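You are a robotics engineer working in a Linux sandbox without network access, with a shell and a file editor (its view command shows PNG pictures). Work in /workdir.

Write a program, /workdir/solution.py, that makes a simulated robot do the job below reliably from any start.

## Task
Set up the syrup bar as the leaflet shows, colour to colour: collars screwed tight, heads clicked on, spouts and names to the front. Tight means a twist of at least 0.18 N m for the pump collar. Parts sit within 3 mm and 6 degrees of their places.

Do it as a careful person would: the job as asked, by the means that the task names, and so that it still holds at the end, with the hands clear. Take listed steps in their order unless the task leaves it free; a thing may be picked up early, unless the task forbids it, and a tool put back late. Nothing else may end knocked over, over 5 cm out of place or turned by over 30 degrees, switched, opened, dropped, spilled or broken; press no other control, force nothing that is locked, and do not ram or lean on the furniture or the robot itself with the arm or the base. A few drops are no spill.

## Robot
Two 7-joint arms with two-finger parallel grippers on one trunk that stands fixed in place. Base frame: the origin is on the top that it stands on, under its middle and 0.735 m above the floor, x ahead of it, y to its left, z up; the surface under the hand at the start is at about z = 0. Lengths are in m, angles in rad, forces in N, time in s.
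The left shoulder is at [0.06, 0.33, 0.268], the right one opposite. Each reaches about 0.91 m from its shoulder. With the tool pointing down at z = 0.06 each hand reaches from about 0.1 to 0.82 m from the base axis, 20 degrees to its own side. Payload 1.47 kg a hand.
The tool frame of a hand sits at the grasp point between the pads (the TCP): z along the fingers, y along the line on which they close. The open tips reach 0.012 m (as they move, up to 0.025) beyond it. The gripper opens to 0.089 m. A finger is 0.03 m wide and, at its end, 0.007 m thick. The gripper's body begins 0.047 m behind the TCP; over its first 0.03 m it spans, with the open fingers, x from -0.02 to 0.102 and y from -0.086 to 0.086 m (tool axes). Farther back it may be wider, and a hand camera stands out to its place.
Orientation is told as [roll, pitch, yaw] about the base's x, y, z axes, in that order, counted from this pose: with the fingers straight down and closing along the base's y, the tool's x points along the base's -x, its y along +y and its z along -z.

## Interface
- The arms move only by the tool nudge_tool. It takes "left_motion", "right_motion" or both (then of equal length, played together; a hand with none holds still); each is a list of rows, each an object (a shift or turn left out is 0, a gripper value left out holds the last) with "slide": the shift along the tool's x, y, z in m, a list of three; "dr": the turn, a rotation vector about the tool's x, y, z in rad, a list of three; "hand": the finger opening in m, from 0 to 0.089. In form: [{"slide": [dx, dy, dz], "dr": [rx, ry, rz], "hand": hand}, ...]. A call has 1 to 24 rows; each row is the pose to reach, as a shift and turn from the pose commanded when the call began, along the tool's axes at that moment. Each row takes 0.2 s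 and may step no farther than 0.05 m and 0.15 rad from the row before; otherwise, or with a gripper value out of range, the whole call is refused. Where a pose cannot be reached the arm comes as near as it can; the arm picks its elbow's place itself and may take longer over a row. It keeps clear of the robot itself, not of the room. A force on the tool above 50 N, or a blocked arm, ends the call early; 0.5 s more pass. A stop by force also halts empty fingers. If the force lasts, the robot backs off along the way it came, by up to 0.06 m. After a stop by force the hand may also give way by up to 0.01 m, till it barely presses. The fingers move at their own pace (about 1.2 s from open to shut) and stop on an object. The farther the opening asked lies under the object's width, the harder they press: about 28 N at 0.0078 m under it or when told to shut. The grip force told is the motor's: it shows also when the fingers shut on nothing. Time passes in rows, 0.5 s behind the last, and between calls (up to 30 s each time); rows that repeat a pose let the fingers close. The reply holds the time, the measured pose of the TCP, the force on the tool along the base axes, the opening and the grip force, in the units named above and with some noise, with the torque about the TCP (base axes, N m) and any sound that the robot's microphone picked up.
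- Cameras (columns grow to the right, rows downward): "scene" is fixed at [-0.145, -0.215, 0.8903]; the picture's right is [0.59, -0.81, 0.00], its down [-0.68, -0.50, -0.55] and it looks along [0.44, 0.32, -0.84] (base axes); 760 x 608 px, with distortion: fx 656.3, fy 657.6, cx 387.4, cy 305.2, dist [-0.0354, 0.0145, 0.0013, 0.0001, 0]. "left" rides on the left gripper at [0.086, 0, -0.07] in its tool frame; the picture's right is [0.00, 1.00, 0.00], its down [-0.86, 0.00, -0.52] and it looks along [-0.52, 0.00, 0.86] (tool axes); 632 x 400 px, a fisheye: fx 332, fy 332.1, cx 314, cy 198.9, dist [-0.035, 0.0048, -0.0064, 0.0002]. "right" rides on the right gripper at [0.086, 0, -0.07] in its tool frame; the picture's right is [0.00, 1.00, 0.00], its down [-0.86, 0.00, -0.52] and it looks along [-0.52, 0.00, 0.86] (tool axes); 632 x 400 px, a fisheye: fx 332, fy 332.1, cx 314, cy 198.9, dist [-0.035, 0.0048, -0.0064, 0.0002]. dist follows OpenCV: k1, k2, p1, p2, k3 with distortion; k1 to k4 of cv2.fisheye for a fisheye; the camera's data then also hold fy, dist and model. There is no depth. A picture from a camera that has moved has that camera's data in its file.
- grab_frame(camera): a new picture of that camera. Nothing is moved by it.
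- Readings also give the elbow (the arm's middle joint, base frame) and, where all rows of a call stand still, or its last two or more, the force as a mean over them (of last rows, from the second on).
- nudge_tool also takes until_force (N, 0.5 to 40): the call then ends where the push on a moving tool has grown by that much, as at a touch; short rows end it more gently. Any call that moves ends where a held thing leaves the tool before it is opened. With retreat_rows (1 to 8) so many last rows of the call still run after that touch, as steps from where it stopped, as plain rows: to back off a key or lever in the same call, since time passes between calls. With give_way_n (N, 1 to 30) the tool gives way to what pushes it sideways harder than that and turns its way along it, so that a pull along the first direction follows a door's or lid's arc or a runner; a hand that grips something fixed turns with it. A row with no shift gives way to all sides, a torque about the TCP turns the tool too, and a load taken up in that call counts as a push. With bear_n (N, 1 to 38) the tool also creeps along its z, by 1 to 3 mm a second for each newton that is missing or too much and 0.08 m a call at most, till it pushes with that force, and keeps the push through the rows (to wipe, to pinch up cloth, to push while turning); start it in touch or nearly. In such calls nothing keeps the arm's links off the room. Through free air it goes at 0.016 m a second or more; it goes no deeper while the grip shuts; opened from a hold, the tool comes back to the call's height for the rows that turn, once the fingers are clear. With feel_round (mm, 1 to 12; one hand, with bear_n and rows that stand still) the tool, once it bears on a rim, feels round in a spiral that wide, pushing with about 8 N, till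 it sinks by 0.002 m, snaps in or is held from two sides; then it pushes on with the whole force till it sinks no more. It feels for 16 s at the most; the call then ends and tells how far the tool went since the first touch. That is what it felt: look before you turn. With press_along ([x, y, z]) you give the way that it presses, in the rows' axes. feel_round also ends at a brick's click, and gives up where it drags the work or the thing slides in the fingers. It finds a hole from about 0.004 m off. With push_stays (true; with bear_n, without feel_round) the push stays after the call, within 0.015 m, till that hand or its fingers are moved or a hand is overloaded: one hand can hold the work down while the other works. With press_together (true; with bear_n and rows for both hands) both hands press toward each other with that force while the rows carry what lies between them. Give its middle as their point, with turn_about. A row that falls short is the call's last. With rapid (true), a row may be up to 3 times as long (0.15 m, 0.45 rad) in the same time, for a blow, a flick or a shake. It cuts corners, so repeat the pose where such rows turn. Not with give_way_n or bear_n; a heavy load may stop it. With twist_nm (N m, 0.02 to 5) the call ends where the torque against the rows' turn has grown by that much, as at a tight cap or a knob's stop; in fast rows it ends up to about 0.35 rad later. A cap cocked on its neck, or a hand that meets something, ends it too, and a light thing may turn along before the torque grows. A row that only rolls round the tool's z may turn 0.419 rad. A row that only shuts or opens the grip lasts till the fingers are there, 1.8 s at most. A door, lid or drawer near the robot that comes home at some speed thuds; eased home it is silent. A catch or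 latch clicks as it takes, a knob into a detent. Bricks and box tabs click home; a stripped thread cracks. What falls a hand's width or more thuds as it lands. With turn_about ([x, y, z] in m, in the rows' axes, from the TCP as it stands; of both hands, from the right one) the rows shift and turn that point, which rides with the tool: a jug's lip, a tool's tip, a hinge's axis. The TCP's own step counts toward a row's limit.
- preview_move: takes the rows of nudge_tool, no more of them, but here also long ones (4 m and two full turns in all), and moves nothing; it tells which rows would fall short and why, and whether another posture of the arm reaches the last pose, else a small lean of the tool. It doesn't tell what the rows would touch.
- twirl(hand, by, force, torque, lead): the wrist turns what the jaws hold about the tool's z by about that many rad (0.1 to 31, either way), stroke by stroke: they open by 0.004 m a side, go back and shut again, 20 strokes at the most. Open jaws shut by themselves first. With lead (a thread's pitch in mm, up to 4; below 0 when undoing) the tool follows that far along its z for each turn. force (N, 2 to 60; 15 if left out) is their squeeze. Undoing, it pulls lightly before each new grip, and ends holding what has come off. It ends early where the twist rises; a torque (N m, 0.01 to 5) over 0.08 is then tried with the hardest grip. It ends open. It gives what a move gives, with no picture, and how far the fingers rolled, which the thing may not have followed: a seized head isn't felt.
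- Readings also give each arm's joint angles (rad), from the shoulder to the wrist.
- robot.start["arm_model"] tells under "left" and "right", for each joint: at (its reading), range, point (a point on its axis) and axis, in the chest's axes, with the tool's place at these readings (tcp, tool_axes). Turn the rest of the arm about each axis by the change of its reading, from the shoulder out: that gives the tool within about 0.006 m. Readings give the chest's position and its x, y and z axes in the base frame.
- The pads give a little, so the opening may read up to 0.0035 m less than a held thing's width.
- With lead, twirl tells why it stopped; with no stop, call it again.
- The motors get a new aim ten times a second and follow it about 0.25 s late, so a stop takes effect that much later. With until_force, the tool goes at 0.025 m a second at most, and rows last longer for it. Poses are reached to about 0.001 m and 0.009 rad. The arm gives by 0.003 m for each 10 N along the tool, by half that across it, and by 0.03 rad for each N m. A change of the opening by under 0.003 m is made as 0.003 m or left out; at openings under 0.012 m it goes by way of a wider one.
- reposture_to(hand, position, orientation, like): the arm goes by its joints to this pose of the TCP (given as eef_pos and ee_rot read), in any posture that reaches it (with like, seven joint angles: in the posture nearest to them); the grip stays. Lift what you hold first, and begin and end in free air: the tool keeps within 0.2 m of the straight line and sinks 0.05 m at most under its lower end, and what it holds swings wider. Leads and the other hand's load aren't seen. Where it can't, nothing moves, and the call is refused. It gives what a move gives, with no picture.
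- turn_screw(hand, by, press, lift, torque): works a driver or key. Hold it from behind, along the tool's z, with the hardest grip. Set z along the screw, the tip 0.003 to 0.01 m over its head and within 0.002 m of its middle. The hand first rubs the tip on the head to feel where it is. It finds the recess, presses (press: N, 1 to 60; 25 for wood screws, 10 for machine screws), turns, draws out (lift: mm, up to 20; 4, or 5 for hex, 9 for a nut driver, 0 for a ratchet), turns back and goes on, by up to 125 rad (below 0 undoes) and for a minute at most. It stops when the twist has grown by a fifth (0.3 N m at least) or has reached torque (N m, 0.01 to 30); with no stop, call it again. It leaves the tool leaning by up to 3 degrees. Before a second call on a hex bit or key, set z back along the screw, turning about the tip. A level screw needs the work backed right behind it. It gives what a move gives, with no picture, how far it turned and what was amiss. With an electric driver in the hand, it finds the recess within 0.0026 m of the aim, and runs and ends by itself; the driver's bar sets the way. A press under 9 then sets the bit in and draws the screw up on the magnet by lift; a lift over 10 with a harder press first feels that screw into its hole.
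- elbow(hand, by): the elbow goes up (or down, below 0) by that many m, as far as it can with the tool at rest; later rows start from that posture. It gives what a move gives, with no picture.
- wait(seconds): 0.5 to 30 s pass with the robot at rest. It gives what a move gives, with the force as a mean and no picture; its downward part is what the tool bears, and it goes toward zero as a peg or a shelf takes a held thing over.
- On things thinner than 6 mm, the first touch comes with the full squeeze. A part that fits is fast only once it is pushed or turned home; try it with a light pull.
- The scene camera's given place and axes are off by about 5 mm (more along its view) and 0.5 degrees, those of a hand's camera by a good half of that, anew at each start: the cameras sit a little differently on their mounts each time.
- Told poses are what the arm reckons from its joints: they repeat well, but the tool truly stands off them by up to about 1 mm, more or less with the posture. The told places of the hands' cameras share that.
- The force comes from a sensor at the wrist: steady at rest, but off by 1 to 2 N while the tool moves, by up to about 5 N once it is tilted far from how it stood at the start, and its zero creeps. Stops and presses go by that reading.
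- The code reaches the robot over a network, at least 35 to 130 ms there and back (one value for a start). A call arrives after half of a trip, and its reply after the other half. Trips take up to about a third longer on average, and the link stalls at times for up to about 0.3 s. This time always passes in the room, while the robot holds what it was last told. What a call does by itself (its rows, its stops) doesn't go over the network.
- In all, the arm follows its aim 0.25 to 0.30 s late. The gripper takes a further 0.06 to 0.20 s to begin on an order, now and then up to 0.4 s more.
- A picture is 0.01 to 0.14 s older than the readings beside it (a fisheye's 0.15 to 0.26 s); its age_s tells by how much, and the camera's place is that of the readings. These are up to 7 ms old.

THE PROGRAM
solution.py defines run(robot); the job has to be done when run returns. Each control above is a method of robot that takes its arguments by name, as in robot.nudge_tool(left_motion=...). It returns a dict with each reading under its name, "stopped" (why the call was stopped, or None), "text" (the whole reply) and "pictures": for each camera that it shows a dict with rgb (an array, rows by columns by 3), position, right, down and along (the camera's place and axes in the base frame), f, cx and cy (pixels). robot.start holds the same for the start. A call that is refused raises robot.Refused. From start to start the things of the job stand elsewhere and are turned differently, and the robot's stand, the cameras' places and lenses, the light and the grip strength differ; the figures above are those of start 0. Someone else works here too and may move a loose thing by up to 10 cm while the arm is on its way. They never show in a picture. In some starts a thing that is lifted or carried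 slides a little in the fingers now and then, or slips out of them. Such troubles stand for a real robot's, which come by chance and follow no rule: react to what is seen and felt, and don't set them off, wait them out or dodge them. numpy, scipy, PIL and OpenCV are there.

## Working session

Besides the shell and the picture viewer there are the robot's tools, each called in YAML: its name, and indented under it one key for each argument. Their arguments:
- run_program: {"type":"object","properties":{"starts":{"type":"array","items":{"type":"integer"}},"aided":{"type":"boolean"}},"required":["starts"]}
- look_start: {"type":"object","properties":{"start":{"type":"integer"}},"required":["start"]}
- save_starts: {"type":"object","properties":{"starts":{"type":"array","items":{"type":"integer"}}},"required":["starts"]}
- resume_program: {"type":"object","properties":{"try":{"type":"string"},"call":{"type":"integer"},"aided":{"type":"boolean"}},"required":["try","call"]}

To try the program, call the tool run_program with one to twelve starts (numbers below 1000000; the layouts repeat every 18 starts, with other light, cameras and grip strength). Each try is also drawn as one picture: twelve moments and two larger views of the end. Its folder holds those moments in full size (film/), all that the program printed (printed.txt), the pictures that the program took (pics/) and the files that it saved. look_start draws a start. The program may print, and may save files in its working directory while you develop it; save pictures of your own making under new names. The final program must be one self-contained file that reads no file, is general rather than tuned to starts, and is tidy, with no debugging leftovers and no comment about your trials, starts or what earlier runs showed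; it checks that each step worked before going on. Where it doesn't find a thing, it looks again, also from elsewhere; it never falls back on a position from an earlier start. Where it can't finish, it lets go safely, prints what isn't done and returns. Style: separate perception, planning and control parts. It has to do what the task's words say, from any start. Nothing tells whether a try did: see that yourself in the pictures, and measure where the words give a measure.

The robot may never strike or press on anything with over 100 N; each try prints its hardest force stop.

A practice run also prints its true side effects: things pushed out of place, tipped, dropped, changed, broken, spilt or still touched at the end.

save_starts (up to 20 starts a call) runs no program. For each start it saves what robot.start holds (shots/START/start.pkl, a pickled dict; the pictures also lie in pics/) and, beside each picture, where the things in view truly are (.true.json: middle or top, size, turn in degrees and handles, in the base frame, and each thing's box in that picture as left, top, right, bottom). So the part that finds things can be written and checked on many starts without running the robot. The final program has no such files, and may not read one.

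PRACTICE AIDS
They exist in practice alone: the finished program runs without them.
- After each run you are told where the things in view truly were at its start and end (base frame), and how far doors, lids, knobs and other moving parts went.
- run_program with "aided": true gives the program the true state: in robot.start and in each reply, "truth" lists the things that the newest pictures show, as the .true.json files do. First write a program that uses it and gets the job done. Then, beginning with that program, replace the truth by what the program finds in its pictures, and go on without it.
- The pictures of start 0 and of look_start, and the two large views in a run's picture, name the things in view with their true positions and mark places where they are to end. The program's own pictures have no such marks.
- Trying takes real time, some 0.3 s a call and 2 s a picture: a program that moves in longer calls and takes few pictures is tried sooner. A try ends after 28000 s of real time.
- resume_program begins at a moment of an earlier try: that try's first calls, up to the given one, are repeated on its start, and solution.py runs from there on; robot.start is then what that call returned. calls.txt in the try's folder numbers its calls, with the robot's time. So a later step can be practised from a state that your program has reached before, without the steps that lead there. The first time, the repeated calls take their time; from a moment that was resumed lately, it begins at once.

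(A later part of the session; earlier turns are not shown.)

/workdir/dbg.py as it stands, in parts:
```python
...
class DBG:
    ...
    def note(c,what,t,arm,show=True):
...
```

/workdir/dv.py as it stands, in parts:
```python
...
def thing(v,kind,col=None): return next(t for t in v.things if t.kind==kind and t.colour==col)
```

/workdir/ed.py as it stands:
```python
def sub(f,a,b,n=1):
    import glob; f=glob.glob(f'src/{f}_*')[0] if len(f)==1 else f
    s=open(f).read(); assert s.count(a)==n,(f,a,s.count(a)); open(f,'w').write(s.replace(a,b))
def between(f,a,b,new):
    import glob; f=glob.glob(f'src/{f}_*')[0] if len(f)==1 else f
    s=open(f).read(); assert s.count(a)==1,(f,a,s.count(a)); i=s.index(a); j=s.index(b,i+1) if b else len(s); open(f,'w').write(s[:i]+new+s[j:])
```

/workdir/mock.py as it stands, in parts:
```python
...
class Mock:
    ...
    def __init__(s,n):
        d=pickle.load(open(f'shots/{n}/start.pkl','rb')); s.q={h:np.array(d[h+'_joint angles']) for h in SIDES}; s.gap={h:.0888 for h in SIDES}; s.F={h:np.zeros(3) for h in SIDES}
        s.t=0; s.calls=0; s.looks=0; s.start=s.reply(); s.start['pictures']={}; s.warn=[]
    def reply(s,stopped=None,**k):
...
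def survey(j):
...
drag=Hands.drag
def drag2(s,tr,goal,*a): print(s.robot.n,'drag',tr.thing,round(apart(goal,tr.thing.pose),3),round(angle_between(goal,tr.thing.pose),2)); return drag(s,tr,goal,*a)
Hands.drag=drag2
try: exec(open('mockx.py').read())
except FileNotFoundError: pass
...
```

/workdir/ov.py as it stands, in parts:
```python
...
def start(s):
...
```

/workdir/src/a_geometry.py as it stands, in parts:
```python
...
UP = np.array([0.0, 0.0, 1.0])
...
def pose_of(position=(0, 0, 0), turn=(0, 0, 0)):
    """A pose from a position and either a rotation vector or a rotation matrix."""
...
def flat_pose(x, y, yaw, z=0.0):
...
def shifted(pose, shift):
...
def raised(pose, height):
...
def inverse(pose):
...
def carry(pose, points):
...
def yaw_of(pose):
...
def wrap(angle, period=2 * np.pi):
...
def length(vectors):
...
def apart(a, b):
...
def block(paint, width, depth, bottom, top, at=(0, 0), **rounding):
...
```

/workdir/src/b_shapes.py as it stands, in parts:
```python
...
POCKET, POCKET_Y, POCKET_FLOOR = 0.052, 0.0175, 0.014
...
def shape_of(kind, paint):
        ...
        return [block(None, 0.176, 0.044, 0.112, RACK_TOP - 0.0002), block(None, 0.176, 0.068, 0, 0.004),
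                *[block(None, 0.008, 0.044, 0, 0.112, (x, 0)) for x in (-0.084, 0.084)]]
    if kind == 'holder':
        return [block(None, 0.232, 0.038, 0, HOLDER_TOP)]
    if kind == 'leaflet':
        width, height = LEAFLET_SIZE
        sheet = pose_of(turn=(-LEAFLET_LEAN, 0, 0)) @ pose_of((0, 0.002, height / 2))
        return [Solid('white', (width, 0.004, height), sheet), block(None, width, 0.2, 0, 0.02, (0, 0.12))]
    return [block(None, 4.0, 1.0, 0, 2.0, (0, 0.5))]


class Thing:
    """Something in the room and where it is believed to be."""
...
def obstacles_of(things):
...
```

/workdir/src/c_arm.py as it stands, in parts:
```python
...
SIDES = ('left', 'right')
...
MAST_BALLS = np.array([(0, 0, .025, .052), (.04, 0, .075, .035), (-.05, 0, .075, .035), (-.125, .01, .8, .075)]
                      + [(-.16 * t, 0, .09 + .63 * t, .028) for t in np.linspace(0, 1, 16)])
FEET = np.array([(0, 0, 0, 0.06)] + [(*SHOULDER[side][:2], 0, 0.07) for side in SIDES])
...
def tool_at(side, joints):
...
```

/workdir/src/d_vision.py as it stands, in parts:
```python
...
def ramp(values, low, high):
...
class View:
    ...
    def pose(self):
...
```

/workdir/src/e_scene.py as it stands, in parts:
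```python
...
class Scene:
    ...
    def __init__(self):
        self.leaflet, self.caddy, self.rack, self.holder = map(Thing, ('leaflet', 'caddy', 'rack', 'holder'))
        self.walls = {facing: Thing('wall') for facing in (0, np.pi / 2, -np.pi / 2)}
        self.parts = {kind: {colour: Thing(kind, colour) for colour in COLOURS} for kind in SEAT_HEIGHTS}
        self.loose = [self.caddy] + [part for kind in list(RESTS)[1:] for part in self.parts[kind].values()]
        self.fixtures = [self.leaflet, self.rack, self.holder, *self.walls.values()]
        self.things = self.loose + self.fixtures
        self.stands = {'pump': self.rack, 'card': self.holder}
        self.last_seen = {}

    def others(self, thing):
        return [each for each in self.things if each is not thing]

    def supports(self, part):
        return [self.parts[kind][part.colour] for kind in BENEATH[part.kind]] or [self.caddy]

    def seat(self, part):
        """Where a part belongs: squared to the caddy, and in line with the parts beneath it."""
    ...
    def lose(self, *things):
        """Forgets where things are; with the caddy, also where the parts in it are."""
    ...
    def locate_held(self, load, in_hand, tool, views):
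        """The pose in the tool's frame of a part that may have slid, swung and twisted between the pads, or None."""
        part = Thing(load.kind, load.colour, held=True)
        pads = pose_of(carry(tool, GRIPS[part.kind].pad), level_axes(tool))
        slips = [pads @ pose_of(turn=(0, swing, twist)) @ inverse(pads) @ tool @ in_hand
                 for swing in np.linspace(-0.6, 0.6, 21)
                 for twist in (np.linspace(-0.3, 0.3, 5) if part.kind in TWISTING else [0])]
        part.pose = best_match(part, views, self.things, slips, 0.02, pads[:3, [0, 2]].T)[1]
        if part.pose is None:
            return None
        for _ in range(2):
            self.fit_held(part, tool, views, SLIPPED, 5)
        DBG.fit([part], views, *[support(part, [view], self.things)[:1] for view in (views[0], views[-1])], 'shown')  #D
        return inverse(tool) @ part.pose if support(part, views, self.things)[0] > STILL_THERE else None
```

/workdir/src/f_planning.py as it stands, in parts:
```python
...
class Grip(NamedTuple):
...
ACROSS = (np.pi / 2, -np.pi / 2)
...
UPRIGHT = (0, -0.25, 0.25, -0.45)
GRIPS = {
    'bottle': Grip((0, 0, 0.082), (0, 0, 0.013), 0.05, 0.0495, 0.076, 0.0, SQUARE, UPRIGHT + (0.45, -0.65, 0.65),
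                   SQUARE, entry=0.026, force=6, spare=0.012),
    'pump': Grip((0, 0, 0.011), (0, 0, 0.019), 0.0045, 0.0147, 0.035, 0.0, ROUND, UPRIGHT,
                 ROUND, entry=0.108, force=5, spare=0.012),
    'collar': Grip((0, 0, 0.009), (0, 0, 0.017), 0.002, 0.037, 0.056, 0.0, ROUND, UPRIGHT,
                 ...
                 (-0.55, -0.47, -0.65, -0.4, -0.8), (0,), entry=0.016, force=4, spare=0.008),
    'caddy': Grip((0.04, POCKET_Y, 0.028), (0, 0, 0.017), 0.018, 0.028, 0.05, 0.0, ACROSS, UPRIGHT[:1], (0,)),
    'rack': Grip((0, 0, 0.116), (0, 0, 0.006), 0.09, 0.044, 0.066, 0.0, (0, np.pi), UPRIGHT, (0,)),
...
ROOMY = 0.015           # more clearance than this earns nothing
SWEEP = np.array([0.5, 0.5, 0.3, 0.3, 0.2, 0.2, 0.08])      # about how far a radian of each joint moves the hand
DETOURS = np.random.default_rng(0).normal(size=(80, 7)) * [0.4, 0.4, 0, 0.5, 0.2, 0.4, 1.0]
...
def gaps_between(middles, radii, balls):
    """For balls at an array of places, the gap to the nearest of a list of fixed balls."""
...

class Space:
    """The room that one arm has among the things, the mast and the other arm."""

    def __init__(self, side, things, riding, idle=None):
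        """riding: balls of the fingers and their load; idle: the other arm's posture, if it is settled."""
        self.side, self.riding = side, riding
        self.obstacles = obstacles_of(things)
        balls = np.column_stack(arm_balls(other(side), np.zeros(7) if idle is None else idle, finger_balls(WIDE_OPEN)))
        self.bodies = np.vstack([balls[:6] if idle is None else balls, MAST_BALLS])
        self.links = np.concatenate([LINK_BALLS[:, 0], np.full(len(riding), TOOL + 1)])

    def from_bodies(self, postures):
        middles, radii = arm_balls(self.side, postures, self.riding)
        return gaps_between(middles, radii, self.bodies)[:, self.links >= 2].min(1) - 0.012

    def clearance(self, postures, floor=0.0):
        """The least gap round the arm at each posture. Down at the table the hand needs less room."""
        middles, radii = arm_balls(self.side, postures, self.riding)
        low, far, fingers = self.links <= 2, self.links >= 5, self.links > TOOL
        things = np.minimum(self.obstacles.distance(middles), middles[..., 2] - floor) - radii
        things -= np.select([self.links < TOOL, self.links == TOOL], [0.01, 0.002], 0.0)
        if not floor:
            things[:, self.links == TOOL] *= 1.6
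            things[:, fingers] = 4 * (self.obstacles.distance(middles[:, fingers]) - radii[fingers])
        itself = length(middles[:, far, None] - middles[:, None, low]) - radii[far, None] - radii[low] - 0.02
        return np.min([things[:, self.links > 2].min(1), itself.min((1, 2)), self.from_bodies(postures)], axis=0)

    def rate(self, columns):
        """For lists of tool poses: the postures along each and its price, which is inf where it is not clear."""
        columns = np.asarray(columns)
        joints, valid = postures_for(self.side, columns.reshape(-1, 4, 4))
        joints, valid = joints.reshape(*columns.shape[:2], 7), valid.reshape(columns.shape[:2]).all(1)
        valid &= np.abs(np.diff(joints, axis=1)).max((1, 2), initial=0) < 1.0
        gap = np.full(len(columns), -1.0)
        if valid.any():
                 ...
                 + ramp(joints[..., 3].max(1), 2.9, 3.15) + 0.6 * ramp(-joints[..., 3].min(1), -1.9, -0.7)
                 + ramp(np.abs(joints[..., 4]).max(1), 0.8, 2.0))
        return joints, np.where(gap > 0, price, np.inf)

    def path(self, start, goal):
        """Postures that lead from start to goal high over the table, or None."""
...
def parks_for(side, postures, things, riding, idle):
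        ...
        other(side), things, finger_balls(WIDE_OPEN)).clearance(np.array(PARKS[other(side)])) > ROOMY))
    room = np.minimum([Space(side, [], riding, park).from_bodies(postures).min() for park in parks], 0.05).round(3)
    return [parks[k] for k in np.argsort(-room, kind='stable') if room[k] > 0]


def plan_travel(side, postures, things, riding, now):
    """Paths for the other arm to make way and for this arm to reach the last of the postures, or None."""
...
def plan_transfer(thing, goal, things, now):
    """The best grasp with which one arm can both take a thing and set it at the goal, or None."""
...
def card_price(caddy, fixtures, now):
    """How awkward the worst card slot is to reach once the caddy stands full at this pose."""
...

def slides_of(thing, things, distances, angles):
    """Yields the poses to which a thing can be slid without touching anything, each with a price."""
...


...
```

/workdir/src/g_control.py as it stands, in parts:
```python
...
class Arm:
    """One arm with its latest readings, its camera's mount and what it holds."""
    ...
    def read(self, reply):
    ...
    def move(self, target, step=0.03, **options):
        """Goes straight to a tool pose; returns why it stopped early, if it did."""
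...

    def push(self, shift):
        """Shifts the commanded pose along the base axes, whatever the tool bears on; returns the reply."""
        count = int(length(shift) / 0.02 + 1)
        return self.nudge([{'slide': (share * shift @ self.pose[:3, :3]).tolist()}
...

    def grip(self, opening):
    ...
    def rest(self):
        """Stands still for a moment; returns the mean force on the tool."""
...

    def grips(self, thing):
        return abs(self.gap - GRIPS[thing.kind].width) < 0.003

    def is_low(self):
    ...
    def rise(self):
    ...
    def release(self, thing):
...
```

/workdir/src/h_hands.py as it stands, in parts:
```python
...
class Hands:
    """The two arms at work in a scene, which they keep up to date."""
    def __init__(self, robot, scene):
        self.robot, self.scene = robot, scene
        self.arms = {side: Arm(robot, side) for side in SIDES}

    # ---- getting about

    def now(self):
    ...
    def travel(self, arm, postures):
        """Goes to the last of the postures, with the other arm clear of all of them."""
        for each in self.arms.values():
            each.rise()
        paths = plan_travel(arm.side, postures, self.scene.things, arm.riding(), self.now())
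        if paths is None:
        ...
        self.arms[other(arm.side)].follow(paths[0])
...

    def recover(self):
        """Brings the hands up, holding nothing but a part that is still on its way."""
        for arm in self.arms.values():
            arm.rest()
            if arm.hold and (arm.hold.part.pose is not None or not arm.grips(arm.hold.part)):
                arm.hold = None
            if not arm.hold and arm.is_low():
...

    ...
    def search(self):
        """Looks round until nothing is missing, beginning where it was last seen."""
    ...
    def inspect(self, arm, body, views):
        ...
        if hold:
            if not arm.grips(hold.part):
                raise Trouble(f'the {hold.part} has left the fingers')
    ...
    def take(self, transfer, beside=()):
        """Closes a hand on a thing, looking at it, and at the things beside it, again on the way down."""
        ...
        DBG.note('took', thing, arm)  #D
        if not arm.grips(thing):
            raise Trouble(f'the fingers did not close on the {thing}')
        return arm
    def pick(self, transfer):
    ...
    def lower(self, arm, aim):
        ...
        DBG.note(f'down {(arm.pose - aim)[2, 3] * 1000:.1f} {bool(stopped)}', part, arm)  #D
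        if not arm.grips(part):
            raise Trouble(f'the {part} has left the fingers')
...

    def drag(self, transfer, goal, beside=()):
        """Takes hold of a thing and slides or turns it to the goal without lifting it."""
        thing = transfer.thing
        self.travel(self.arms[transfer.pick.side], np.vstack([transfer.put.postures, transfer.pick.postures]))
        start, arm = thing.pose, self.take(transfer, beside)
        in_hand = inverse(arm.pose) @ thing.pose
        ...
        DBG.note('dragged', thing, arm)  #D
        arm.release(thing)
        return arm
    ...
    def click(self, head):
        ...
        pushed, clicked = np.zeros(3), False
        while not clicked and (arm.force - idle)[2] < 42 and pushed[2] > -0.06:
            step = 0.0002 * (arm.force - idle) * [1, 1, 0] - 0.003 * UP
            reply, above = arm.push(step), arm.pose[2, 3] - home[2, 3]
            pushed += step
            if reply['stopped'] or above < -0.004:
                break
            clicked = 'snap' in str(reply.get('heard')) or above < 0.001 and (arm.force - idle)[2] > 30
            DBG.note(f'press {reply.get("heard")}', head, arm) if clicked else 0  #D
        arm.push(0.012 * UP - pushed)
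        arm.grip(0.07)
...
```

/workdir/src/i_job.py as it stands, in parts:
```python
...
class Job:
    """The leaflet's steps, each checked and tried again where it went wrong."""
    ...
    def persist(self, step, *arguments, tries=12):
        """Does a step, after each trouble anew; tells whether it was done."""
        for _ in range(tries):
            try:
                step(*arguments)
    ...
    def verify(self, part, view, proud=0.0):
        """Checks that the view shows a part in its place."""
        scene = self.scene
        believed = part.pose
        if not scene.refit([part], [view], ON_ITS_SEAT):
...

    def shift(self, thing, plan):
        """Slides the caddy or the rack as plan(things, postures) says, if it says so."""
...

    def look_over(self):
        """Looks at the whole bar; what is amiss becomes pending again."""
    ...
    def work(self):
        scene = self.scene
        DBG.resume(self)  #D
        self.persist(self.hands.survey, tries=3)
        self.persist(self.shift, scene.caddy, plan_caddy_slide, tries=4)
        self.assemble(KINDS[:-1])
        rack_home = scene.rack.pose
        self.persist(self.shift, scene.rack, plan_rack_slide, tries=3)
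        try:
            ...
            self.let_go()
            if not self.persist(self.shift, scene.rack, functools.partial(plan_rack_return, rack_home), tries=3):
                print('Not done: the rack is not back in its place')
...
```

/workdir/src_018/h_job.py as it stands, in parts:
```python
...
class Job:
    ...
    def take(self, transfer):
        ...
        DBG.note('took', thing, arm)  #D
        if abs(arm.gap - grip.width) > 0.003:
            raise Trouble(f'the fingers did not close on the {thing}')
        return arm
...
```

```bash
cd /workdir; ./lg 019_start133 | awk '$1>=1000 && $1<=1215' | grep -v " fit " ; ./lg 019_start130 | awk '$1>=845 && $1<=935' | grep -v " fit "; grep -h "press" runs/019*/log.txt | sed 's/ q \[.*//; s/  */ /g' | cut -c1-120
```

```text
 1012 p109 shown green head 0.58/0.79 [280. 79.8 353. ] -131.0 0.5 err [0.1 0.3 0.1] true -131.0 0 inh [-15.8 0.1 15.1]
 1012 p109 held green head 0.80/0.00 [280. 79.8 352.9] -131.0 0.5 err [-0. 0.3 0.1] true -131.0 0 inh [-15.8 0.1 15.1]
 1016 p110 held green head 0.79/0.00 [196.6 188.6 220.1] 168.7 0.2 err [-0.2 0.3 0.1] true 168.0 1 inh [-15.6 -0.5 15.2]
 1020 p111 held green head 0.82/0.00 [198.2 189.8 187.8] 168.2 0.4 err [ 0.4 0.4 -0.2] true 168.0 0 inh [-15.5 0. 15. ]
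 1021 p111 over green head l [197.6 190.1 211.5] F [ 0.1 -0.6 -0.3] gap 0.0255
 1024 p111 down 9.2 True green head l [197.9 190.3 203.3] F [-0.3 -0.1 1.2] gap 0.0255
 1027 p112 held green head 0.81/0.00 [197.7 190.1 187.6] 168.3 0.2 err [-0.1 0.8 -0.4] true 168.0 1 inh [-15. -0.3 14.9]
 1028 p112 over green head l [197.2 189.2 211.5] F [ 0.4 -0.1 -0.3] gap 0.0255
 1032 p112 down 7.1 True green head l [197.4 189.9 201.4] F [ 0.2 -0.7 -2.4] gap 0.0255
 1036 p113 verify [ 0. -0.1 0.8] -0.6 green head
 1051 p113 reply stopped in row 1 (left hand): the force on the tool passed its limit at 50 N (the readings are from after the stop); the commanded pose is now the mea {'
 1054 p113 TROUBLE the green head did not click
 1070 p116 took green head l [198. 185.8 200.9] F [0.8 0. 0.1] gap 0.0255
 1071 p116 dragged green head l [197.8 185.9 201. ] F [-0.6 0. 0.3] gap 0.0255
 1075 p117 verify [-0.3 2.6 -2.2] 1.0 green head
 1091 p117 press None green head l [198.7 189.8 215.7] F [-3.6 3.6 33.2] gap 0.0
 1095 p118 verify [0.3 0.1 0.1] 1.6 green head
 1125 p121 took yellow head l [ 194.2 -180.7 27.6] F [-0.1 -1.1 -0.2] gap 0.0255
 1144 p124 shown yellow head 0.75/0.79 [280.3 80.1 352.9] -130.5 0.7 err [0.3 0.4 1.1] true -131.0 0 inh [-15.8 0.3 16.1]
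 1144 p124 held yellow head 0.78/0.00 [280.2 80.1 352.9] -130.5 0.7 err [0.2 0.4 1.1] true -131.0 0 inh [-15.8 0.3 16.1]
 1148 p125 held yellow head 0.77/0.00 [354.4 158. 220.3] 168.7 0.3 err [-1.5 1.7 0.3] true 162.0 2 inh [-14.6 -2. 15.4]
 1151 p126 held yellow head 0.75/0.00 [353. 157.1 188.1] 167.6 0.5 err [-1.4 0.7 0.1] true 162.0 2 inh [-15.7 -2. 14.9]
 1153 p126 over yellow head l [353.6 158.3 211.1] F [ 0.1 -1.2 0.1] gap 0.0253
 1156 p126 down 5.9 True yellow head l [353.7 157.3 199.9] F [-0.3 -0.5 0.7] gap 0.0253
 1160 p127 verify [0.1 0.4 1.2] -6.1 yellow head
 1160 p127 TROUBLE the spout of the yellow head is not to the front
 1178 p130 took yellow head l [353. 157.4 201. ] F [-0.2 -1. -0.4] gap 0.0255
 1179 p130 dragged yellow head l [353. 157.4 201.1] F [-0.2 -0.7 0.4] gap 0.0255
 1183 p131 verify [0.1 0.2 0.2] -0.5 yellow head
 1197 p131 reply None {'heard': 'snap'}
 1197 p131 press snap yellow head l [353.6 157.2 216.4] F [-1.5 0.2 15.9] gap 0.0
 1201 p132 verify [0.3 0.1 0.4] -0.1 yellow head
 846 p88 took green head r [ 362.2 -111.8 27.9] F [0.3 0.1 0.3] gap 0.0255
 856 p89 held green head 0.88/0.00 [255.4 83.3 220. ] -120.4 0.2 err [-0.4 0.4 0.1] true -121.0 0 inh [-15.5 -4.8 16.1]
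 860 p90 held green head 0.96/0.00 [255.5 82.6 188.6] -121.0 0.3 err [-0.2 0.9 -0.5] true -122.0 0 inh [-15.5 -4.1 15.6]
 861 p90 over green head r [256. 81.9 211.7] F [0.3 0.2 0.5] gap 0.0255
 864 p90 down 6.4 True green head r [255.6 83. 201.5] F [-0.6 0.2 0.7] gap 0.0255
 868 p91 verify [ 0.5 -0.4 0.5] 9.5 green head
 884 p91 reply stopped in row 1 (right hand): the force on the tool passed its limit at 66 N (the readings are from after the stop); the commanded pose is now the me {'he
 887 p91 TROUBLE the green head did not click
 910 p94 took green head l [256.7 80.5 201.4] F [-0.4 0.7 0.1] gap 0.0255
 911 p94 dragged green head l [256.4 80.3 201.6] F [-1.2 0.5 0.1] gap 0.0255
 914 p95 verify [ 1.1 1.1 -2.3] -0.4 green head
 929 p95 press None green head l [256.4 81.7 215.7] F [-3.7 3.6 29.5] gap 0.0
 933 p96 verify [ 0.8 -0.5 0.6] -0.7 green head
 968 p110 press snap green head l [224. 201.6 216.7] F [-1.1 1. 13.9] gap 0.0
 1028 p117 press snap red head l [302.8 188. 216.5] F [-1.7 1. 13.4] gap 0.0
 1105 p127 press snap yellow head l [383. 177.5 216. ] F [-2.2 1. 16.8] gap 0.0
 837 p80 press snap red head l [344.6 100.8 216. ] F [-3.1 1.7 20. ] gap 0.0
 900 p87 press snap green head r [344.2 22. 216. ] F [-2. -2.3 18. ] gap 0.0
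 963 p94 press snap yellow head l [344.2 181.2 216. ] F [-3.5 1.3 20.1] gap 0.0
 958 p105 press None red head l [339.6 36. 215.3] F [-4.3 4.2 31.9] gap 0.0
 1026 p112 press snap yellow head r [420.4 40.1 216.8] F [-2. -1.4 15.3] gap 0.0
 1108 p123 press snap green head l [260.5 32. 216.7] F [-1.5 2. 13.1] gap 0.0
 819 p84 press snap red head l [308.9 142.6 215.9] F [-2.9 1.9 15.7] gap 0.0
 929 p95 press None green head l [256.4 81.7 215.7] F [-3.7 3.6 29.5] gap 0.0
 990 p102 press snap yellow head l [361.1 202.7 215.7] F [-3. 2.9 20.3] gap 0.0
 972 p102 press snap red head l [276.2 173.5 216. ] F [-1.5 1.2 21.1] gap 0.0
 1091 p117 press None green head l [198.7 189.8 215.7] F [-3.6 3.6 33.2] gap 0.0
 1197 p131 press snap yellow head l [353.6 157.2 216.4] F [-1.5 0.2 15.9] gap 0.0
 893 p82 press snap red head r [150.2 78.5 215.9] F [-0.1 -4.2 20.8] gap 0.0
 962 p89 press snap green head l [131. 153.9 217.3] F [-1.7 0.6 13.5] gap 0.0
 1064 p100 press snap yellow head r [171.4 1.6 215.7] F [-1.8 -3. 23. ] gap 0.0
 847 p97 press snap red head l [328.3 299. 216.6] F [-1.7 0.5 12.6] gap 0.0
 916 p107 press snap yellow head l [408.4 297.4 215.9] F [-2.9 1. 24.6] gap 0.0
 980 p117 press snap green head l [249.1 299.7 216.1] F [-2.3 0. 21.6] gap 0.0
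 844 p83 press snap red head l [290.7 121.9 216.3] F [-2.4 1.6 20.9] gap 0.0
 901 p90 press snap green head l [211.1 131.3 217.2] F [-2.2 0.5 13.6] gap 0.0
 963 p97 press snap yellow head l [371.1 114.1 216.2] F [-3.6 1.3 24.4] gap 0.0
 864 p87 press snap yellow head r [329. 82.7 215.1] F [-1.6 -2. 24.3] gap 0.0
 926 p94 press snap green head l [248.3 218.9 216.2] F [-1.8 0.8 13.8] gap 0.0
 981 p101 press snap red head l [289.3 151.7 216. ] F [-1. 1.6 13.2] gap 0.0
 824 p85 press snap red head l [365.2 164.4 215.9] F [-0.5 1.5 16.6] gap 0.0
 885 p92 press snap green head l [366.7 83.8 215.8] F [-1.3 1.2 23.1] gap 0.0
 942 p99 press snap yellow head l [363.3 244. 216.9] F [-1.6 0.7 12.9] gap 0.0
```

```bash
cd /workdir; grep -h "passed its limit" runs/01[89]*/log.txt | cut -c1-260; grep -E " (10(4[4-9]|5[0-4]))\.[0-9] s" runs/019_start133/calls.txt | tr '\n' ';'; echo; grep -E " (8(7[5-9]|8[0-7]))\.[0-9] s" runs/019_start130/calls.txt | tr '\n' ';'; ./lg 019_start128 | awk '$1>=885 && $1<=965' | grep -v " fit "; grep -h "verify.*head" runs/019*/log.txt | awk '{print $(NF-2)}' | tr '\n' ' '
```

```text
  922 p101    reply stopped in row 1 (left hand): the force on the tool passed its limit at 50 N (the readings are from after the stop); the commanded pose is now the mea {'heard': 'snap'}
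  884 p91     reply stopped in row 1 (right hand): the force on the tool passed its limit at 66 N (the readings are from after the stop); the commanded pose is now the me {'heard': 'snap'}
 1051 p113    reply stopped in row 1 (left hand): the force on the tool passed its limit at 50 N (the readings are from after the stop); the commanded pose is now the mea {'heard': 'snap'}
517 1045.1 s nudge_tool;518 1046.0 s nudge_tool;519 1046.8 s nudge_tool;520 1047.8 s nudge_tool;521 1048.6 s nudge_tool;522 1049.5 s nudge_tool;523 1050.4 s nudge_tool;524 1051.4 s nudge_tool;525 1052.4 s nudge_tool;526 1054.3 s nudge_tool;
418 877.5 s nudge_tool;419 878.3 s nudge_tool;420 879.1 s nudge_tool;421 879.9 s nudge_tool;422 880.7 s nudge_tool;423 881.5 s nudge_tool;424 882.3 s nudge_tool;425 883.1 s nudge_tool;426 884.4 s nudge_tool;427 885.5 s nudge_tool;428 887.3 s nudge_tool; 885 p97 verify [-0.1 0. 0.2] 8.3 red head
 885 p97 TROUBLE the spout of the red head is not to the front
 903 p100 took red head l [338.9 36.9 201.2] F [0.4 0.3 0.2] gap 0.0255
 904 p100 dragged red head l [338.9 36.8 201.4] F [ 0. -0.1 0.3] gap 0.0255
 907 p101 verify [0.4 0.2 0.1] 1.7 red head
 922 p101 reply stopped in row 1 (left hand): the force on the tool passed its limit at 50 N (the readings are from after the stop); the commanded pose is now the mea {'h
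 925 p101 TROUBLE the red head did not click
 939 p104 took red head l [340.6 33.5 201.5] F [ 0.3 0.4 -0.1] gap 0.0255
 940 p104 dragged red head l [340.5 33.5 201.4] F [0.1 0. 0. ] gap 0.0255
 943 p105 verify [-0.7 3.6 -2. ] 0.9 red head
 958 p105 press None red head l [339.6 36. 215.3] F [-4.3 4.2 31.9] gap 0.0
 962 p106 verify [-0.3 1.7 -1.2] 0.2 red head
0.7 0.5 0.1 0.7 1.4 0.4 -0.4 -1.1 0.2 0.2 -1.2 -1.2 8.3 1.7 0.9 0.2 9.9 10.0 0.9 -0.7 -1.1 9.6 -0.0 -0.0 9.5 -0.4 -0.7 -0.2 0.1 1.5 1.5 -0.6 1.0 1.6 -6.1 -0.5 -0.1 9.9 0.0 -0.7 10.1 9.7 0.5 0.1 -0.0 0.4 0.8 -1.1 -0.8 1.1 1.3 1.0 1.1 0.4 0.4 -0.6 -1.3 0.8 0.6 -0.1 0.2 0.1 0.1 -3.3 -3.8 -2.9 -2.8 1.3 -3.4 
```

```bash
cd /workdir; cp -r src src_019; python3 - <<'E'
from ed import *
# margins and snags
sub('f',"""        self.bodies = np.vstack([balls[:6] if idle is None else balls, MAST_BALLS])
""","""        self.bodies = np.vstack([(balls[:6] if idle is None else balls) + [0, 0, 0, ARM_MARGIN],
                                 MAST_BALLS + [0, 0, 0, MAST_MARGIN]])
        self.snags = [thing.pose for thing in things if (thing.kind, thing.colour) == ('snag', side)]
""")
sub('f',"[:, self.links >= 2].min(1) - 0.012","[:, self.links >= 2].min(1)")
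sub('f',"- radii[far, None] - radii[low] - 0.02\n","- radii[far, None] - radii[low] - ARM_MARGIN\n")
sub('f',"SWEEP = np.array(","ARM_MARGIN, MAST_MARGIN = 0.023, 0.012\nSWEEP = np.array(")
sub('f',"""                 + ramp(np.abs(joints[..., 4]).max(1), 0.8, 2.0))
""","""                 + ramp(np.abs(joints[..., 4]).max(1), 0.8, 2.0)
                 + sum(1.5 * ramp(-np.abs((columns[:, 0] - snag) * [1, 1, 1, 10]).max((1, 2)), -0.8, 0)
                       for snag in self.snags))
""")
sub('b',"""    return [block(None, 4.0, 1.0, 0, 2.0, (0, 0.5))]
""","""    if kind == 'wall':
        return [block(None, 4.0, 1.0, 0, 2.0, (0, 0.5))]
    return []
""")
sub('e',"""        self.things = self.loose + self.fixtures
""","")
sub('e',"""        self.last_seen = {}

""","""        self.last_seen = {}
        self.homes = {}     # where things stood before a hand slid them
        self.snags = []     # tool poses on the way to which the present step has gone wrong

    @property
    def things(self):
        return self.loose + self.fixtures + self.snags

""")
sub('h',"""        self.arms = {side: Arm(robot, side) for side in SIDES}
""","""        self.arms = {side: Arm(robot, side) for side in SIDES}
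        self.errand = None      # the side and the tool pose that the last travel was for
""")
sub('h',"""        for each in self.arms.values():
            each.rise()
        paths = plan_travel(""","""        self.errand = arm.side, tool_at(arm.side, postures[0])
        for each in self.arms.values():
            each.rise()
        paths = plan_travel(""")
sub('h',"""        for arm in self.arms.values():
            arm.rest()
            if arm.hold and (arm.hold.part.pose is not None or not arm.grips(arm.hold.part)):
""","""        if self.errand:
            self.scene.snags.append(Thing('snag', *self.errand))
        for arm in self.arms.values():
            arm.rest()
            if arm.hold and (arm.hold.part.pose is not None or not arm.still_holds()):
""")
sub('h',"if not arm.grips(hold.part):","if not arm.still_holds():")
sub('h',"if not arm.grips(part):","if not arm.still_holds():")
sub('h',"        if not arm.grips(thing):\n","        if abs(arm.gap - grip.width) > 0.003:\n")
sub('g',"""    def grips(self, thing):
        return abs(self.gap - GRIPS[thing.kind].width) < 0.003
""","""    def still_holds(self):
        \"\"\"The held part still stops the fingers, if only with a thinner place.\"\"\"
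        return self.gap > GRIPS[self.hold.part.kind].squeeze + 0.002
""")
sub('e',"slips = [pads @ pose_of(turn=(0, swing, twist)) @ inverse(pads) @ tool @ in_hand","slips = [pads @ pose_of((0, 0, -0.01), (0, swing, twist)) @ inverse(pads) @ tool @ in_hand")
sub('i',"""        for _ in range(tries):
            try:""","""        self.scene.snags.clear()
        for _ in range(tries):
            try:""")
# click
between('h',"        while not clicked and","        arm.push(0.012","""        while not clicked and (arm.force - idle)[2] < 42 and pushed[2] > -0.06:
            step = 0.0002 * (arm.force - idle) * [1, 1, 0] - (0.003 if (arm.force - idle)[2] < 15 else 0.0012) * UP
            reply, above = arm.push(step), arm.pose[2, 3] - home[2, 3]
            pushed += step
            clicked = 'snap' in str(reply.get('heard')) or abs(above) < 0.001 and (arm.force - idle)[2] > 30
            DBG.note(f'press {above * 1000:.1f} {reply.get("heard")}', head, arm, clicked)  #D
            if reply['stopped'] or above < -0.004:
                break
""")
# caddy
sub('f',"'caddy': Grip((0.04, POCKET_Y, 0.028), (0, 0, 0.017), 0.018, 0.028, 0.05, 0.0, ACROSS, UPRIGHT[:1], (0,)),",
 "'caddy': Grip((0, -0.0328, 0.025), (0, 0, 0.017), 0.018, 0.0485, 0.066, 0.0, (0, np.pi), UPRIGHT[:3], (0,)),")
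sub('h',"""    def drag(self, transfer, goal, beside=()):
        \"\"\"Takes hold of a thing and slides or turns it to the goal without lifting it.\"\"\"
""","""    def drag(self, transfer, goal, lift=0.0):
        \"\"\"Takes hold of a thing and slides or turns it to the goal, with a lift that takes its weight off.\"\"\"
""")
between('h',"        start, arm = thing.pose, self.take(transfer, beside)","        arm.release(thing)","""        start, arm = thing.pose, self.take(transfer)
        self.scene.homes.setdefault(thing, thing.pose)
        in_hand = inverse(arm.pose) @ thing.pose
        target = shifted(goal, (thing.pose - start)[:3, 3]) @ inverse(in_hand)
        arm.push(lift * UP)
        DBG.note('lifted', thing, arm)  #D
        arm.move(raised(target, arm.pose[2, 3] - target[2, 3]), step=0.006, until_force=25)
        DBG.note('carried', thing, arm)  #D
        arm.push(-lift * UP, step=0.002)
        moved = arm.pose @ in_hand
        thing.pose = flat_pose(*moved[:2, 3], yaw_of(moved), start[2, 3])
        DBG.note(f'dragged {goal[:2, 3].round(3)} {np.degrees(yaw_of(goal)):.0f}', thing, arm)  #D
""")
sub('h',"        arm.push(lift * UP)\n","        arm.push(lift * UP, step=0.002)\n")
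sub('g',"    def push(self, shift):","    def push(self, shift, step=0.02):")
sub('g',"int(length(shift) / 0.02 + 1)","int(length(shift) / step + 1)")
E
sed -n 1,60p src/a_geometry.py; grep -n "def " src/a_geometry.py; cat mall.sh mockx_jitter.py
```

```text
"""Sets up the syrup bar: bottles, pumps, collars, heads and name cards go into the caddy."""
import contextlib
import functools
import itertools
from typing import NamedTuple

import cv2
import numpy as np
from scipy.spatial.distance import cdist
from scipy.spatial.transform import Rotation

# ======================================================================================
# Geometry: poses are 4 x 4 matrices, things are sets of rounded prisms
# ======================================================================================

UP = np.array([0.0, 0.0, 1.0])
TOOL_DOWN = np.diag([-1.0, 1.0, -1.0])


def pose_of(position=(0, 0, 0), turn=(0, 0, 0)):
    """A pose from a position and either a rotation vector or a rotation matrix."""
    pose = np.eye(4)
    pose[:3, :3] = turn if np.ndim(turn) == 2 else cv2.Rodrigues(np.array(turn, float))[0]
    pose[:3, 3] = position
    return pose


def flat_pose(x, y, yaw, z=0.0):
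    return pose_of((x, y, z), (0, 0, yaw))


def shifted(pose, shift):
    return pose_of(shift) @ pose


def raised(pose, height):
    return shifted(pose, height * UP)


def inverse(pose):
    return pose_of(-pose[:3, 3] @ pose[:3, :3], pose[:3, :3].T)


def carry(pose, points):
    return np.asarray(points, float) @ pose[:3, :3].T + pose[:3, 3]


def turn_of(pose):
    return Rotation.from_matrix(pose[..., :3, :3]).as_rotvec()


def yaw_of(pose):
    return np.arctan2(pose[1, 0], pose[0, 0])


def tilt_of(pose):
    return np.arccos(np.clip(pose[2, 2], -1, 1))


def wrap(angle, period=2 * np.pi):
20:def pose_of(position=(0, 0, 0), turn=(0, 0, 0)):
28:def flat_pose(x, y, yaw, z=0.0):
32:def shifted(pose, shift):
36:def raised(pose, height):
40:def inverse(pose):
44:def carry(pose, points):
48:def turn_of(pose):
52:def yaw_of(pose):
56:def tilt_of(pose):
60:def wrap(angle, period=2 * np.pi):
64:def length(vectors):
68:def unit(vectors):
72:def apart(a, b):
76:def level_axes(tool):
82:def angle_between(a, b):
91:    def __init__(self, paint, size, frame, corner=0.0, bevel=(0.0, 0.0)):
106:def block(paint, width, depth, bottom, top, at=(0, 0), **rounding):
110:def disc(paint, diameter, bottom, top, at=(0, 0), **rounding):
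114:def rod(paint, diameter, start, end, **rounding):
126:    def __init__(self, placed):
134:    def distance(self, points):
148:    def entries(self, eye, points):
cd /workdir; export OMP_NUM_THREADS=1 OPENBLAS_NUM_THREADS=1; (python3 mock.py 0 1 2 3 4 5 6 7 8 > /tmp/a.txt 2>&1 &  python3 mock.py 9 10 11 12 13 14 15 16 17 > /tmp/b.txt 2>&1; wait); cat /tmp/a.txt /tmp/b.txt | uniq -c
def truth(n,t=truth):
    T=t(n); rng=np.random.default_rng(int(time.time()*1000)%99999); rng.shuffle(T)
    for o in T:
        if 'caddy' in o['name']: o['centre']=list(o['centre']+rng.normal(size=3)*[.004,.004,0]); o['yaw']+=rng.normal()
    return T
```

```bash
cd /workdir; python3 - <<'E'
from ed import *
between('f',"def slides_of(","",'''def slides_of(thing, home, things, distances, angles):
    """Yields the poses round its home to which a thing can be slid without touching anything, each with a price."""
    obstacles = obstacles_of(each for each in things if each is not thing)
    half = np.vstack([solid.corners for solid in thing.solids]).max(0)
    rim = np.array(list(itertools.product(np.linspace(-1, 1, 21), np.linspace(-1, 1, 9), (0.2, 1)))) * half
    for distance, angle in itertools.product(distances, angles):
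        for heading in np.arange(12 if distance else 1) * np.pi / 6:
            goal = shifted(home, distance * np.array([np.cos(heading), np.sin(heading), 0])) @ flat_pose(0, 0, angle)
            swept = np.vstack(np.linspace(carry(thing.pose, rim), carry(goal, rim), 4)[1:])
            gaps = obstacles.distance(swept), gaps_between(swept * [1, 1, 0], 0, FEET), swept[:, 0] - 0.02
            if np.min(gaps) > 0.012:
                yield goal, 10 * distance + abs(angle)


def plan_slide(scene, thing, now, price_at, bearable, distances, angles):
    """The transfer and goal that bring price_at(pose) lowest by sliding a thing, or None if it is as well left."""
    standing = price_at(thing.pose)
    if standing < bearable:
        return None
    slides = slides_of(thing, scene.homes.get(thing, thing.pose), scene.things, distances, angles)
    offers = [(price_at(goal), effort, goal) for goal, effort in slides]
    for price, _, goal in sorted(offers, key=lambda offer: offer[0] + offer[1]):
        transfer = plan_transfer(thing, goal, scene.things, now) if price < standing - 0.6 else None
        if transfer:
            return transfer, goal
    return None


def plan_caddy_slide(scene, now):
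    """A small slide of the empty caddy, if its card slots are hard to reach where it stands."""
    fixed = [thing for thing in scene.fixtures if thing is not scene.rack]
    return scene.caddy.pose is not None and plan_slide(
        scene, scene.caddy, now, lambda pose: card_price(pose, fixed, now),
        bearable=2.0, distances=(0, 0.042), angles=(0, -0.23, 0.23, -0.45, 0.45))


def plan_rack_slide(scene, now):
    """A slide of the empty rack, if it stands in the way of the hand that brings the cards."""
    fixed = [thing for thing in scene.fixtures if thing is not scene.rack]
    return scene.rack.pose is not None and scene.caddy.pose is not None and plan_slide(
        scene, scene.rack, now, lambda pose: card_price(scene.caddy.pose, fixed + [Thing('rack', None, pose)], now),
        bearable=1.8, distances=(0.04, 0.08, 0.12), angles=(0,))


def plan_rack_return(scene, now):
    rack, home = scene.rack, scene.homes.get(scene.rack)
    transfer = home is not None and apart(rack.pose, home) > 0.02 and plan_transfer(rack, home, scene.things, now)
    return transfer and (transfer, home)
''')
between('i',"    def shift(self, thing, plan):","    def look_over",'''    def shift(self, plan):
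        """Slides the caddy or the rack for as long as plan(scene, postures) asks for it."""
        scene, hands = self.scene, self.hands
        for _ in range(3):
            hands.search()
            slide = plan(scene, hands.now())
            if not slide:
                return
            hands.drag(*slide, lift=0.012)
            if slide[0].thing is scene.caddy:
                scene.lose(scene.caddy)

''')
sub('i',"self.persist(self.shift, scene.caddy, plan_caddy_slide, tries=4)","self.persist(self.shift, plan_caddy_slide, tries=4)")
sub('i',"""        rack_home = scene.rack.pose
        self.persist(self.shift, scene.rack, plan_rack_slide, tries=3)""","        self.persist(self.shift, plan_rack_slide, tries=3)")
sub('i',"self.persist(self.shift, scene.rack, functools.partial(plan_rack_return, rack_home), tries=3)","self.persist(self.shift, plan_rack_return, tries=3)")
sub('i',"""        scene = self.scene
        DBG.resume""","        DBG.resume")
sub('a',"import functools\n","")
E
grep -n functools src/*
cat > x.py <<'E'
import sys; A=sys.argv[1:]; sys.argv=sys.argv[:1]
exec(open('mock.py').read())
for n in map(int,A):
    r=Mock(n); j=Job(r); r.n=n; r.job=j; j.hands.survey(); S=j.scene; now=j.hands.now(); fixed=[t for t in S.fixtures if t is not S.rack]
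    p=card_price(S.caddy.pose,fixed,now); s=f'{n} caddy {S.caddy.pose[:2,3]} {np.degrees(yaw_of(S.caddy.pose)):.0f} price {p:.2f} with rack {card_price(S.caddy.pose,S.fixtures,now):.2f}'
    if p>1.5:
        o=sorted([(card_price(g,fixed,now),e,g) for g,e in slides_of(S.caddy,S.caddy.pose,S.things,(0,.042),(0,-.23,.23,-.45,.45))],key=lambda o:o[0]+o[1])
        s+=f' n {len(o)}'
        for pr,e,g in o[:4]:
            tr=plan_transfer(S.caddy,g,S.things,now)
            s+=f'\n    {pr:.2f} {(g-S.caddy.pose)[:2,3]*1000} {np.degrees(wrap(yaw_of(g)-yaw_of(S.caddy.pose))):.0f} {tr and (tr.pick.side,round(float(tr.price),2))}'
    print(s,flush=True)
E
export OMP_NUM_THREADS=1 OPENBLAS_NUM_THREADS=1; (python3 x.py 0 1 2 3 4 5 6 7 8 >/tmp/a.txt 2>&1 & python3 x.py 9 10 11 12 13 14 15 16 17 > /tmp/b.txt 2>&1; wait); cat /tmp/a.txt /tmp/b.txt
```

```text
0 caddy [0.28 0.21] 170 price inf with rack inf n 20
    1.19 [42.  0.] 0 ('left', 1.21)
    1.00 [ 36.37 -21.  ] -13 ('right', 0.6)
    1.38 [ 36.37 -21.  ] 0 ('right', 0.57)
    3.49 [  0. -42.] 13 ('right', 0.46)
1 caddy [0.33 0.1 ] -90 price 0.45 with rack 0.45
2 caddy [0.34 0.05] -177 price 0.60 with rack inf
3 caddy [0.42 0.16] -82 price 0.58 with rack 0.58
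4 caddy [0.28 0.18] -132 price inf with rack inf n 48
    0.82 [ 21.   -36.37] 0 ('right', 0.23)
    0.66 [ 21.   -36.37] 13 ('right', 0.21)
    0.75 [ 36.37 -21.  ] 13 ('right', 0.26)
    0.61 [ 36.37 -21.  ] 26 ('right', 0.24)
5 caddy [0.26 0.15] 169 price 2.68 with rack inf n 55
    0.74 [-21.   -36.37] 0 ('right', 0.18)
    0.76 [ 21.   -36.37] 0 ('right', 0.2)
    0.75 [ 21.   -36.37] 13 ('right', 0.19)
    0.76 [  0. -42.] 13 ('right', 0.16)
6 caddy [0.39 0.18] -86 price 0.45 with rack 0.45
7 caddy [0.23 0.18] -172 price inf with rack inf n 32
    2.65 [ 21.   -36.37] -13 ('right', 0.25)
    2.68 [ 36.37 -21.  ] -13 ('right', 0.3)
    2.99 [ 36.37 -21.  ] 0 ('right', 0.28)
    2.68 [ 21.   -36.37] -26 ('right', 0.28)
8 caddy [0.26 0.14] 9 price 1.00 with rack 1.00
9 caddy [0.17 0.08] 105 price 1.00 with rack 1.00
10 caddy [0.33 0.32] 180 price 1.00 with rack inf
11 caddy [0.29 0.17] 172 price inf with rack inf n 37
    0.85 [  0. -42.] 0 ('left', 0.2)
    1.09 [0. 0.] -13 ('left', 0.25)
    0.79 [ 21.   -36.37] 13 ('left', 0.2)
    1.00 [0. 0.] -26 ('left', 0.2)
12 caddy [0.32 0.12] -79 price 0.46 with rack 0.46
13 caddy [0.32 0.04] 9 price 0.44 with rack 0.44
14 caddy [0.31 0.18] 126 price inf with rack inf n 24
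    0.50 [-21.   -36.37] -26 ('left', 0.0)
    1.00 [-42.   0.] 0 ('left', 0.2)
    1.00 [-36.37 -21.  ] 0 ('left', 0.0)
    1.00 [-36.37  21.  ] -13 ('left', 0.17)
15 caddy [0.32 0.22] -18 price 1.00 with rack 1.00
16 caddy [0.35 0.16] -88 price 0.41 with rack 0.41
17 caddy [0.31 0.19] 173 price 2.37 with rack 2.37 n 24
    1.00 [0. 0.] -13 ('left', 0.1)
    0.86 [  0. -42.] 13 ('left', 0.1)
    1.00 [ 0. 42.] -13 ('left', 0.27)
    1.00 [-21.    36.37] -13 ('left', 0.25)
```

```bash
cd /workdir; python3 - <<'E'
from ed import *
sub('f',"""        self.bodies = np.vstack([(balls[:6] if idle is None else balls) + [0, 0, 0, ARM_MARGIN],
                                 MAST_BALLS + [0, 0, 0, MAST_MARGIN]])
""","""        self.bodies = np.vstack([balls[:6] if idle is None else balls, MAST_BALLS])
""")
sub('f',"return gaps_between(middles, radii, self.bodies)[:, self.links >= 2].min(1)","return body_room(gaps_between(middles, radii, self.bodies)[:, self.links >= 2].min(1))")
sub('f',"itself = length(middles[:, far, None] - middles[:, None, low]) - radii[far, None] - radii[low] - ARM_MARGIN\n","itself = body_room(length(middles[:, far, None] - middles[:, None, low]) - radii[far, None] - radii[low])\n")
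sub('f',"ARM_MARGIN, MAST_MARGIN = 0.023, 0.012\n","")
sub('f',"class Space:",'''def body_room(gap):
    """What a gap between parts of the robot is worth: the robot itself keeps them 1 to 3 cm apart."""
    return 0.6 * (gap - 0.014)


class Space:''')
sub('f',"for park in parks], 0.05).round(3)","for park in parks], 0.03).round(3)")
sub('f',"distances=(0, 0.042)","distances=(0, 0.044)")
sub('x.py',"(0,.042)","(0,.044)")
E
export OMP_NUM_THREADS=1 OPENBLAS_NUM_THREADS=1; (python3 x.py 0 4 5 7 >/tmp/a.txt 2>&1 & python3 x.py 11 14 17 > /tmp/b.txt 2>&1; wait); cat /tmp/a.txt /tmp/b.txt; ls mockx.py; timeout 500 bash mall.sh
```

```text
0 caddy [0.28 0.21] 170 price inf with rack inf n 20
    1.17 [44.  0.] 0 ('left', 1.21)
    1.00 [ 38.11 -22.  ] -13 ('right', 0.6)
    1.37 [ 38.11 -22.  ] 0 ('right', 0.57)
    2.68 [ 22.   -38.11] 13 ('right', 0.49)
4 caddy [0.28 0.18] -132 price inf with rack inf n 48
    0.81 [ 22.   -38.11] 0 ('right', 0.22)
    0.66 [ 22.   -38.11] 13 ('right', 0.21)
    0.75 [ 38.11 -22.  ] 13 ('right', 0.26)
    0.61 [ 38.11 -22.  ] 26 ('right', 0.24)
5 caddy [0.26 0.15] 169 price 2.68 with rack inf n 54
    0.73 [-22.   -38.11] 0 ('right', 0.17)
    0.75 [ 22.   -38.11] 0 ('right', 0.2)
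    0.70 [  0. -44.] 13 ('right', 0.15)
    0.75 [ 22.   -38.11] 13 ('right', 0.18)
7 caddy [0.23 0.18] -172 price inf with rack inf n 29
    2.22 [44.  0.] -26 ('right', 0.39)
    2.68 [ 38.11 -22.  ] 0 ('right', 0.28)
    2.64 [ 22.   -38.11] -13 ('right', 0.25)
    2.68 [ 38.11 -22.  ] -13 ('right', 0.3)
11 caddy [0.29 0.17] 172 price inf with rack inf n 37
    0.84 [  0. -44.] 0 ('left', 0.2)
    1.09 [0. 0.] -13 ('left', 0.25)
    0.78 [ 22.   -38.11] 13 ('left', 0.2)
    1.00 [0. 0.] -26 ('left', 0.2)
14 caddy [0.31 0.18] 126 price inf with rack inf n 24
    0.50 [-22.   -38.11] -26 ('left', 0.0)
    1.00 [-44.   0.] 0 ('left', 0.22)
    1.00 [-38.11 -22.  ] 0 ('left', 0.0)
    1.13 [-22.   -38.11] 0 ('left', 0.0)
17 caddy [0.31 0.19] 173 price 2.12 with rack 2.12 n 23
    1.00 [0. 0.] -13 ('left', 0.1)
    0.85 [ 22.   -38.11] 13 ('left', 0.1)
    0.86 [  0. -44.] 13 ('left', 0.1)
    1.00 [ 0. 44.] -13 ('left', 0.28)
      1 Traceback (most recent call last):
      1   File "/workdir/mock.py", line 61, in <module>
      1     G['run'](r); print(n,'done',len(j.done),'time %.0f calls %d looks %d cpu %.0f'%(r.t,r.calls,r.looks,time.process_time()-t0),r.warn[:4],flush=True)
      1     ~~~~~~~~^^^
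      1   File "/workdir/src/i_job.py", line 179, in run
      1     job.work()
      1     ~~~~~~~~^^
      1   File "/workdir/src/i_job.py", line 153, in work
      1     self.persist(self.shift, plan_caddy_slide, tries=4)
      1     ~~~~~~~~~~~~^^^^^^^^^^^^^^^^^^^^^^^^^^^^^^^^^^^^^^^
      1   File "/workdir/src/i_job.py", line 29, in persist
      1     step(*arguments)
      1     ~~~~^^^^^^^^^^^^
      1   File "/workdir/src/i_job.py", line 133, in shift
      1     hands.drag(*slide, lift=0.012)
      1     ~~~~~~~~~~^^^^^^^^^^^^^^^^^^^^
      1 TypeError: drag2() got an unexpected keyword argument 'lift'
      1 The syrup bar is set up.
      1 9 done 15 time 893 calls 393 looks 94 cpu 12 []
      1 Traceback (most recent call last):
      1   File "/workdir/mock.py", line 61, in <module>
      1     G['run'](r); print(n,'done',len(j.done),'time %.0f calls %d looks %d cpu %.0f'%(r.t,r.calls,r.looks,time.process_time()-t0),r.warn[:4],flush=True)
      1     ~~~~~~~~^^^
      1   File "/workdir/src/i_job.py", line 179, in run
      1     job.work()
      1     ~~~~~~~~^^
      1   File "/workdir/src/i_job.py", line 155, in work
      1     self.persist(self.shift, plan_rack_slide, tries=3)
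      1     ~~~~~~~~~~~~^^^^^^^^^^^^^^^^^^^^^^^^^^^^^^^^^^^^^^
      1   File "/workdir/src/i_job.py", line 29, in persist
      1     step(*arguments)
      1     ~~~~^^^^^^^^^^^^
      1   File "/workdir/src/i_job.py", line 133, in shift
      1     hands.drag(*slide, lift=0.012)
      1     ~~~~~~~~~~^^^^^^^^^^^^^^^^^^^^
      1 TypeError: drag2() got an unexpected keyword argument 'lift'ls: cannot access 'mockx.py': No such file or directory
```

```bash
cd /workdir; python3 - <<'E'
from ed import *
sub('mock.py',"def drag2(s,tr,goal,*a):","def drag2(s,tr,goal,*a,**k):")
sub('mock.py',"return drag(s,tr,goal,*a)","return drag(s,tr,goal,*a,**k)")
sub('mock.py',"try: exec(open('mockx.py')","""pick=Hands.pick
def pick2(s,tr): s.robot.prices.append(f'{tr.thing.kind[:2]}{tr.pick.side[0].upper()}{tr.price:.1f}'); return pick(s,tr)
Hands.pick=pick2
try: exec(open('mockx.py')""")
sub('mock.py',"s.warn=[]","s.warn=[]; s.prices=[]")
sub('mock.py',"r.warn[:4],flush","r.warn[:4],' '.join(p for p in r.prices if float(p[3:])>1.5),flush")
sub('f',"'bottle': Grip((0, 0, 0.082), (0, 0, 0.013)","'bottle': Grip((0, 0, 0.078), (0, 0, 0.009)")
E
sed -i 's/| uniq -c/| grep -v "is set up" | uniq -c/' mall.sh; timeout 550 bash mall.sh
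```

```text
      1 0 drag caddy 0.044 0.0
      1 0 done 15 time 867 calls 387 looks 99 cpu 14 [] 
      1 1 done 15 time 886 calls 401 looks 100 cpu 13 [] caR2.2
      2 2 drag rack 0.08 0.0
      1 2 done 15 time 929 calls 413 looks 100 cpu 16 [] 
      1 3 done 15 time 807 calls 363 looks 94 cpu 11 [] boL1.9
      1 4 drag caddy 0.044 0.0
      1 4 done 15 time 869 calls 394 looks 99 cpu 16 [] 
      1 5 drag caddy 0.044 0.0
      1 5 done 15 time 978 calls 440 looks 99 cpu 19 [] caR1.9 caR2.7
      1 6 done 15 time 790 calls 356 looks 94 cpu 11 [] 
      1 7 drag caddy 0.044 0.45
      2 7 drag rack 0.08 0.0
      1 7 done 15 time 963 calls 439 looks 108 cpu 19 [] caL2.9
      1 8 done 15 time 864 calls 390 looks 97 cpu 12 [] boL2.0
      1 9 done 15 time 893 calls 393 looks 94 cpu 13 [] 
      2 10 drag rack 0.12 0.0
      1 10 done 15 time 884 calls 394 looks 100 cpu 12 [] 
      1 11 drag caddy 0.044 0.0
      2 11 drag rack 0.04 0.0
      1 11 done 15 time 1003 calls 464 looks 111 cpu 21 [] caR1.7
      1 12 done 15 time 858 calls 389 looks 97 cpu 13 [] boR1.6
      1 13 done 15 time 883 calls 401 looks 100 cpu 13 [] coL1.9
      1 14 drag caddy 0.044 0.45
      1 14 done 15 time 900 calls 403 looks 99 cpu 15 [] 
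      1 15 done 15 time 837 calls 384 looks 100 cpu 12 [] 
      1 16 done 15 time 815 calls 369 looks 94 cpu 12 [] 
      1 17 drag caddy 0.0 0.23
      1 17 done 15 time 873 calls 393 looks 102 cpu 15 [] 
```

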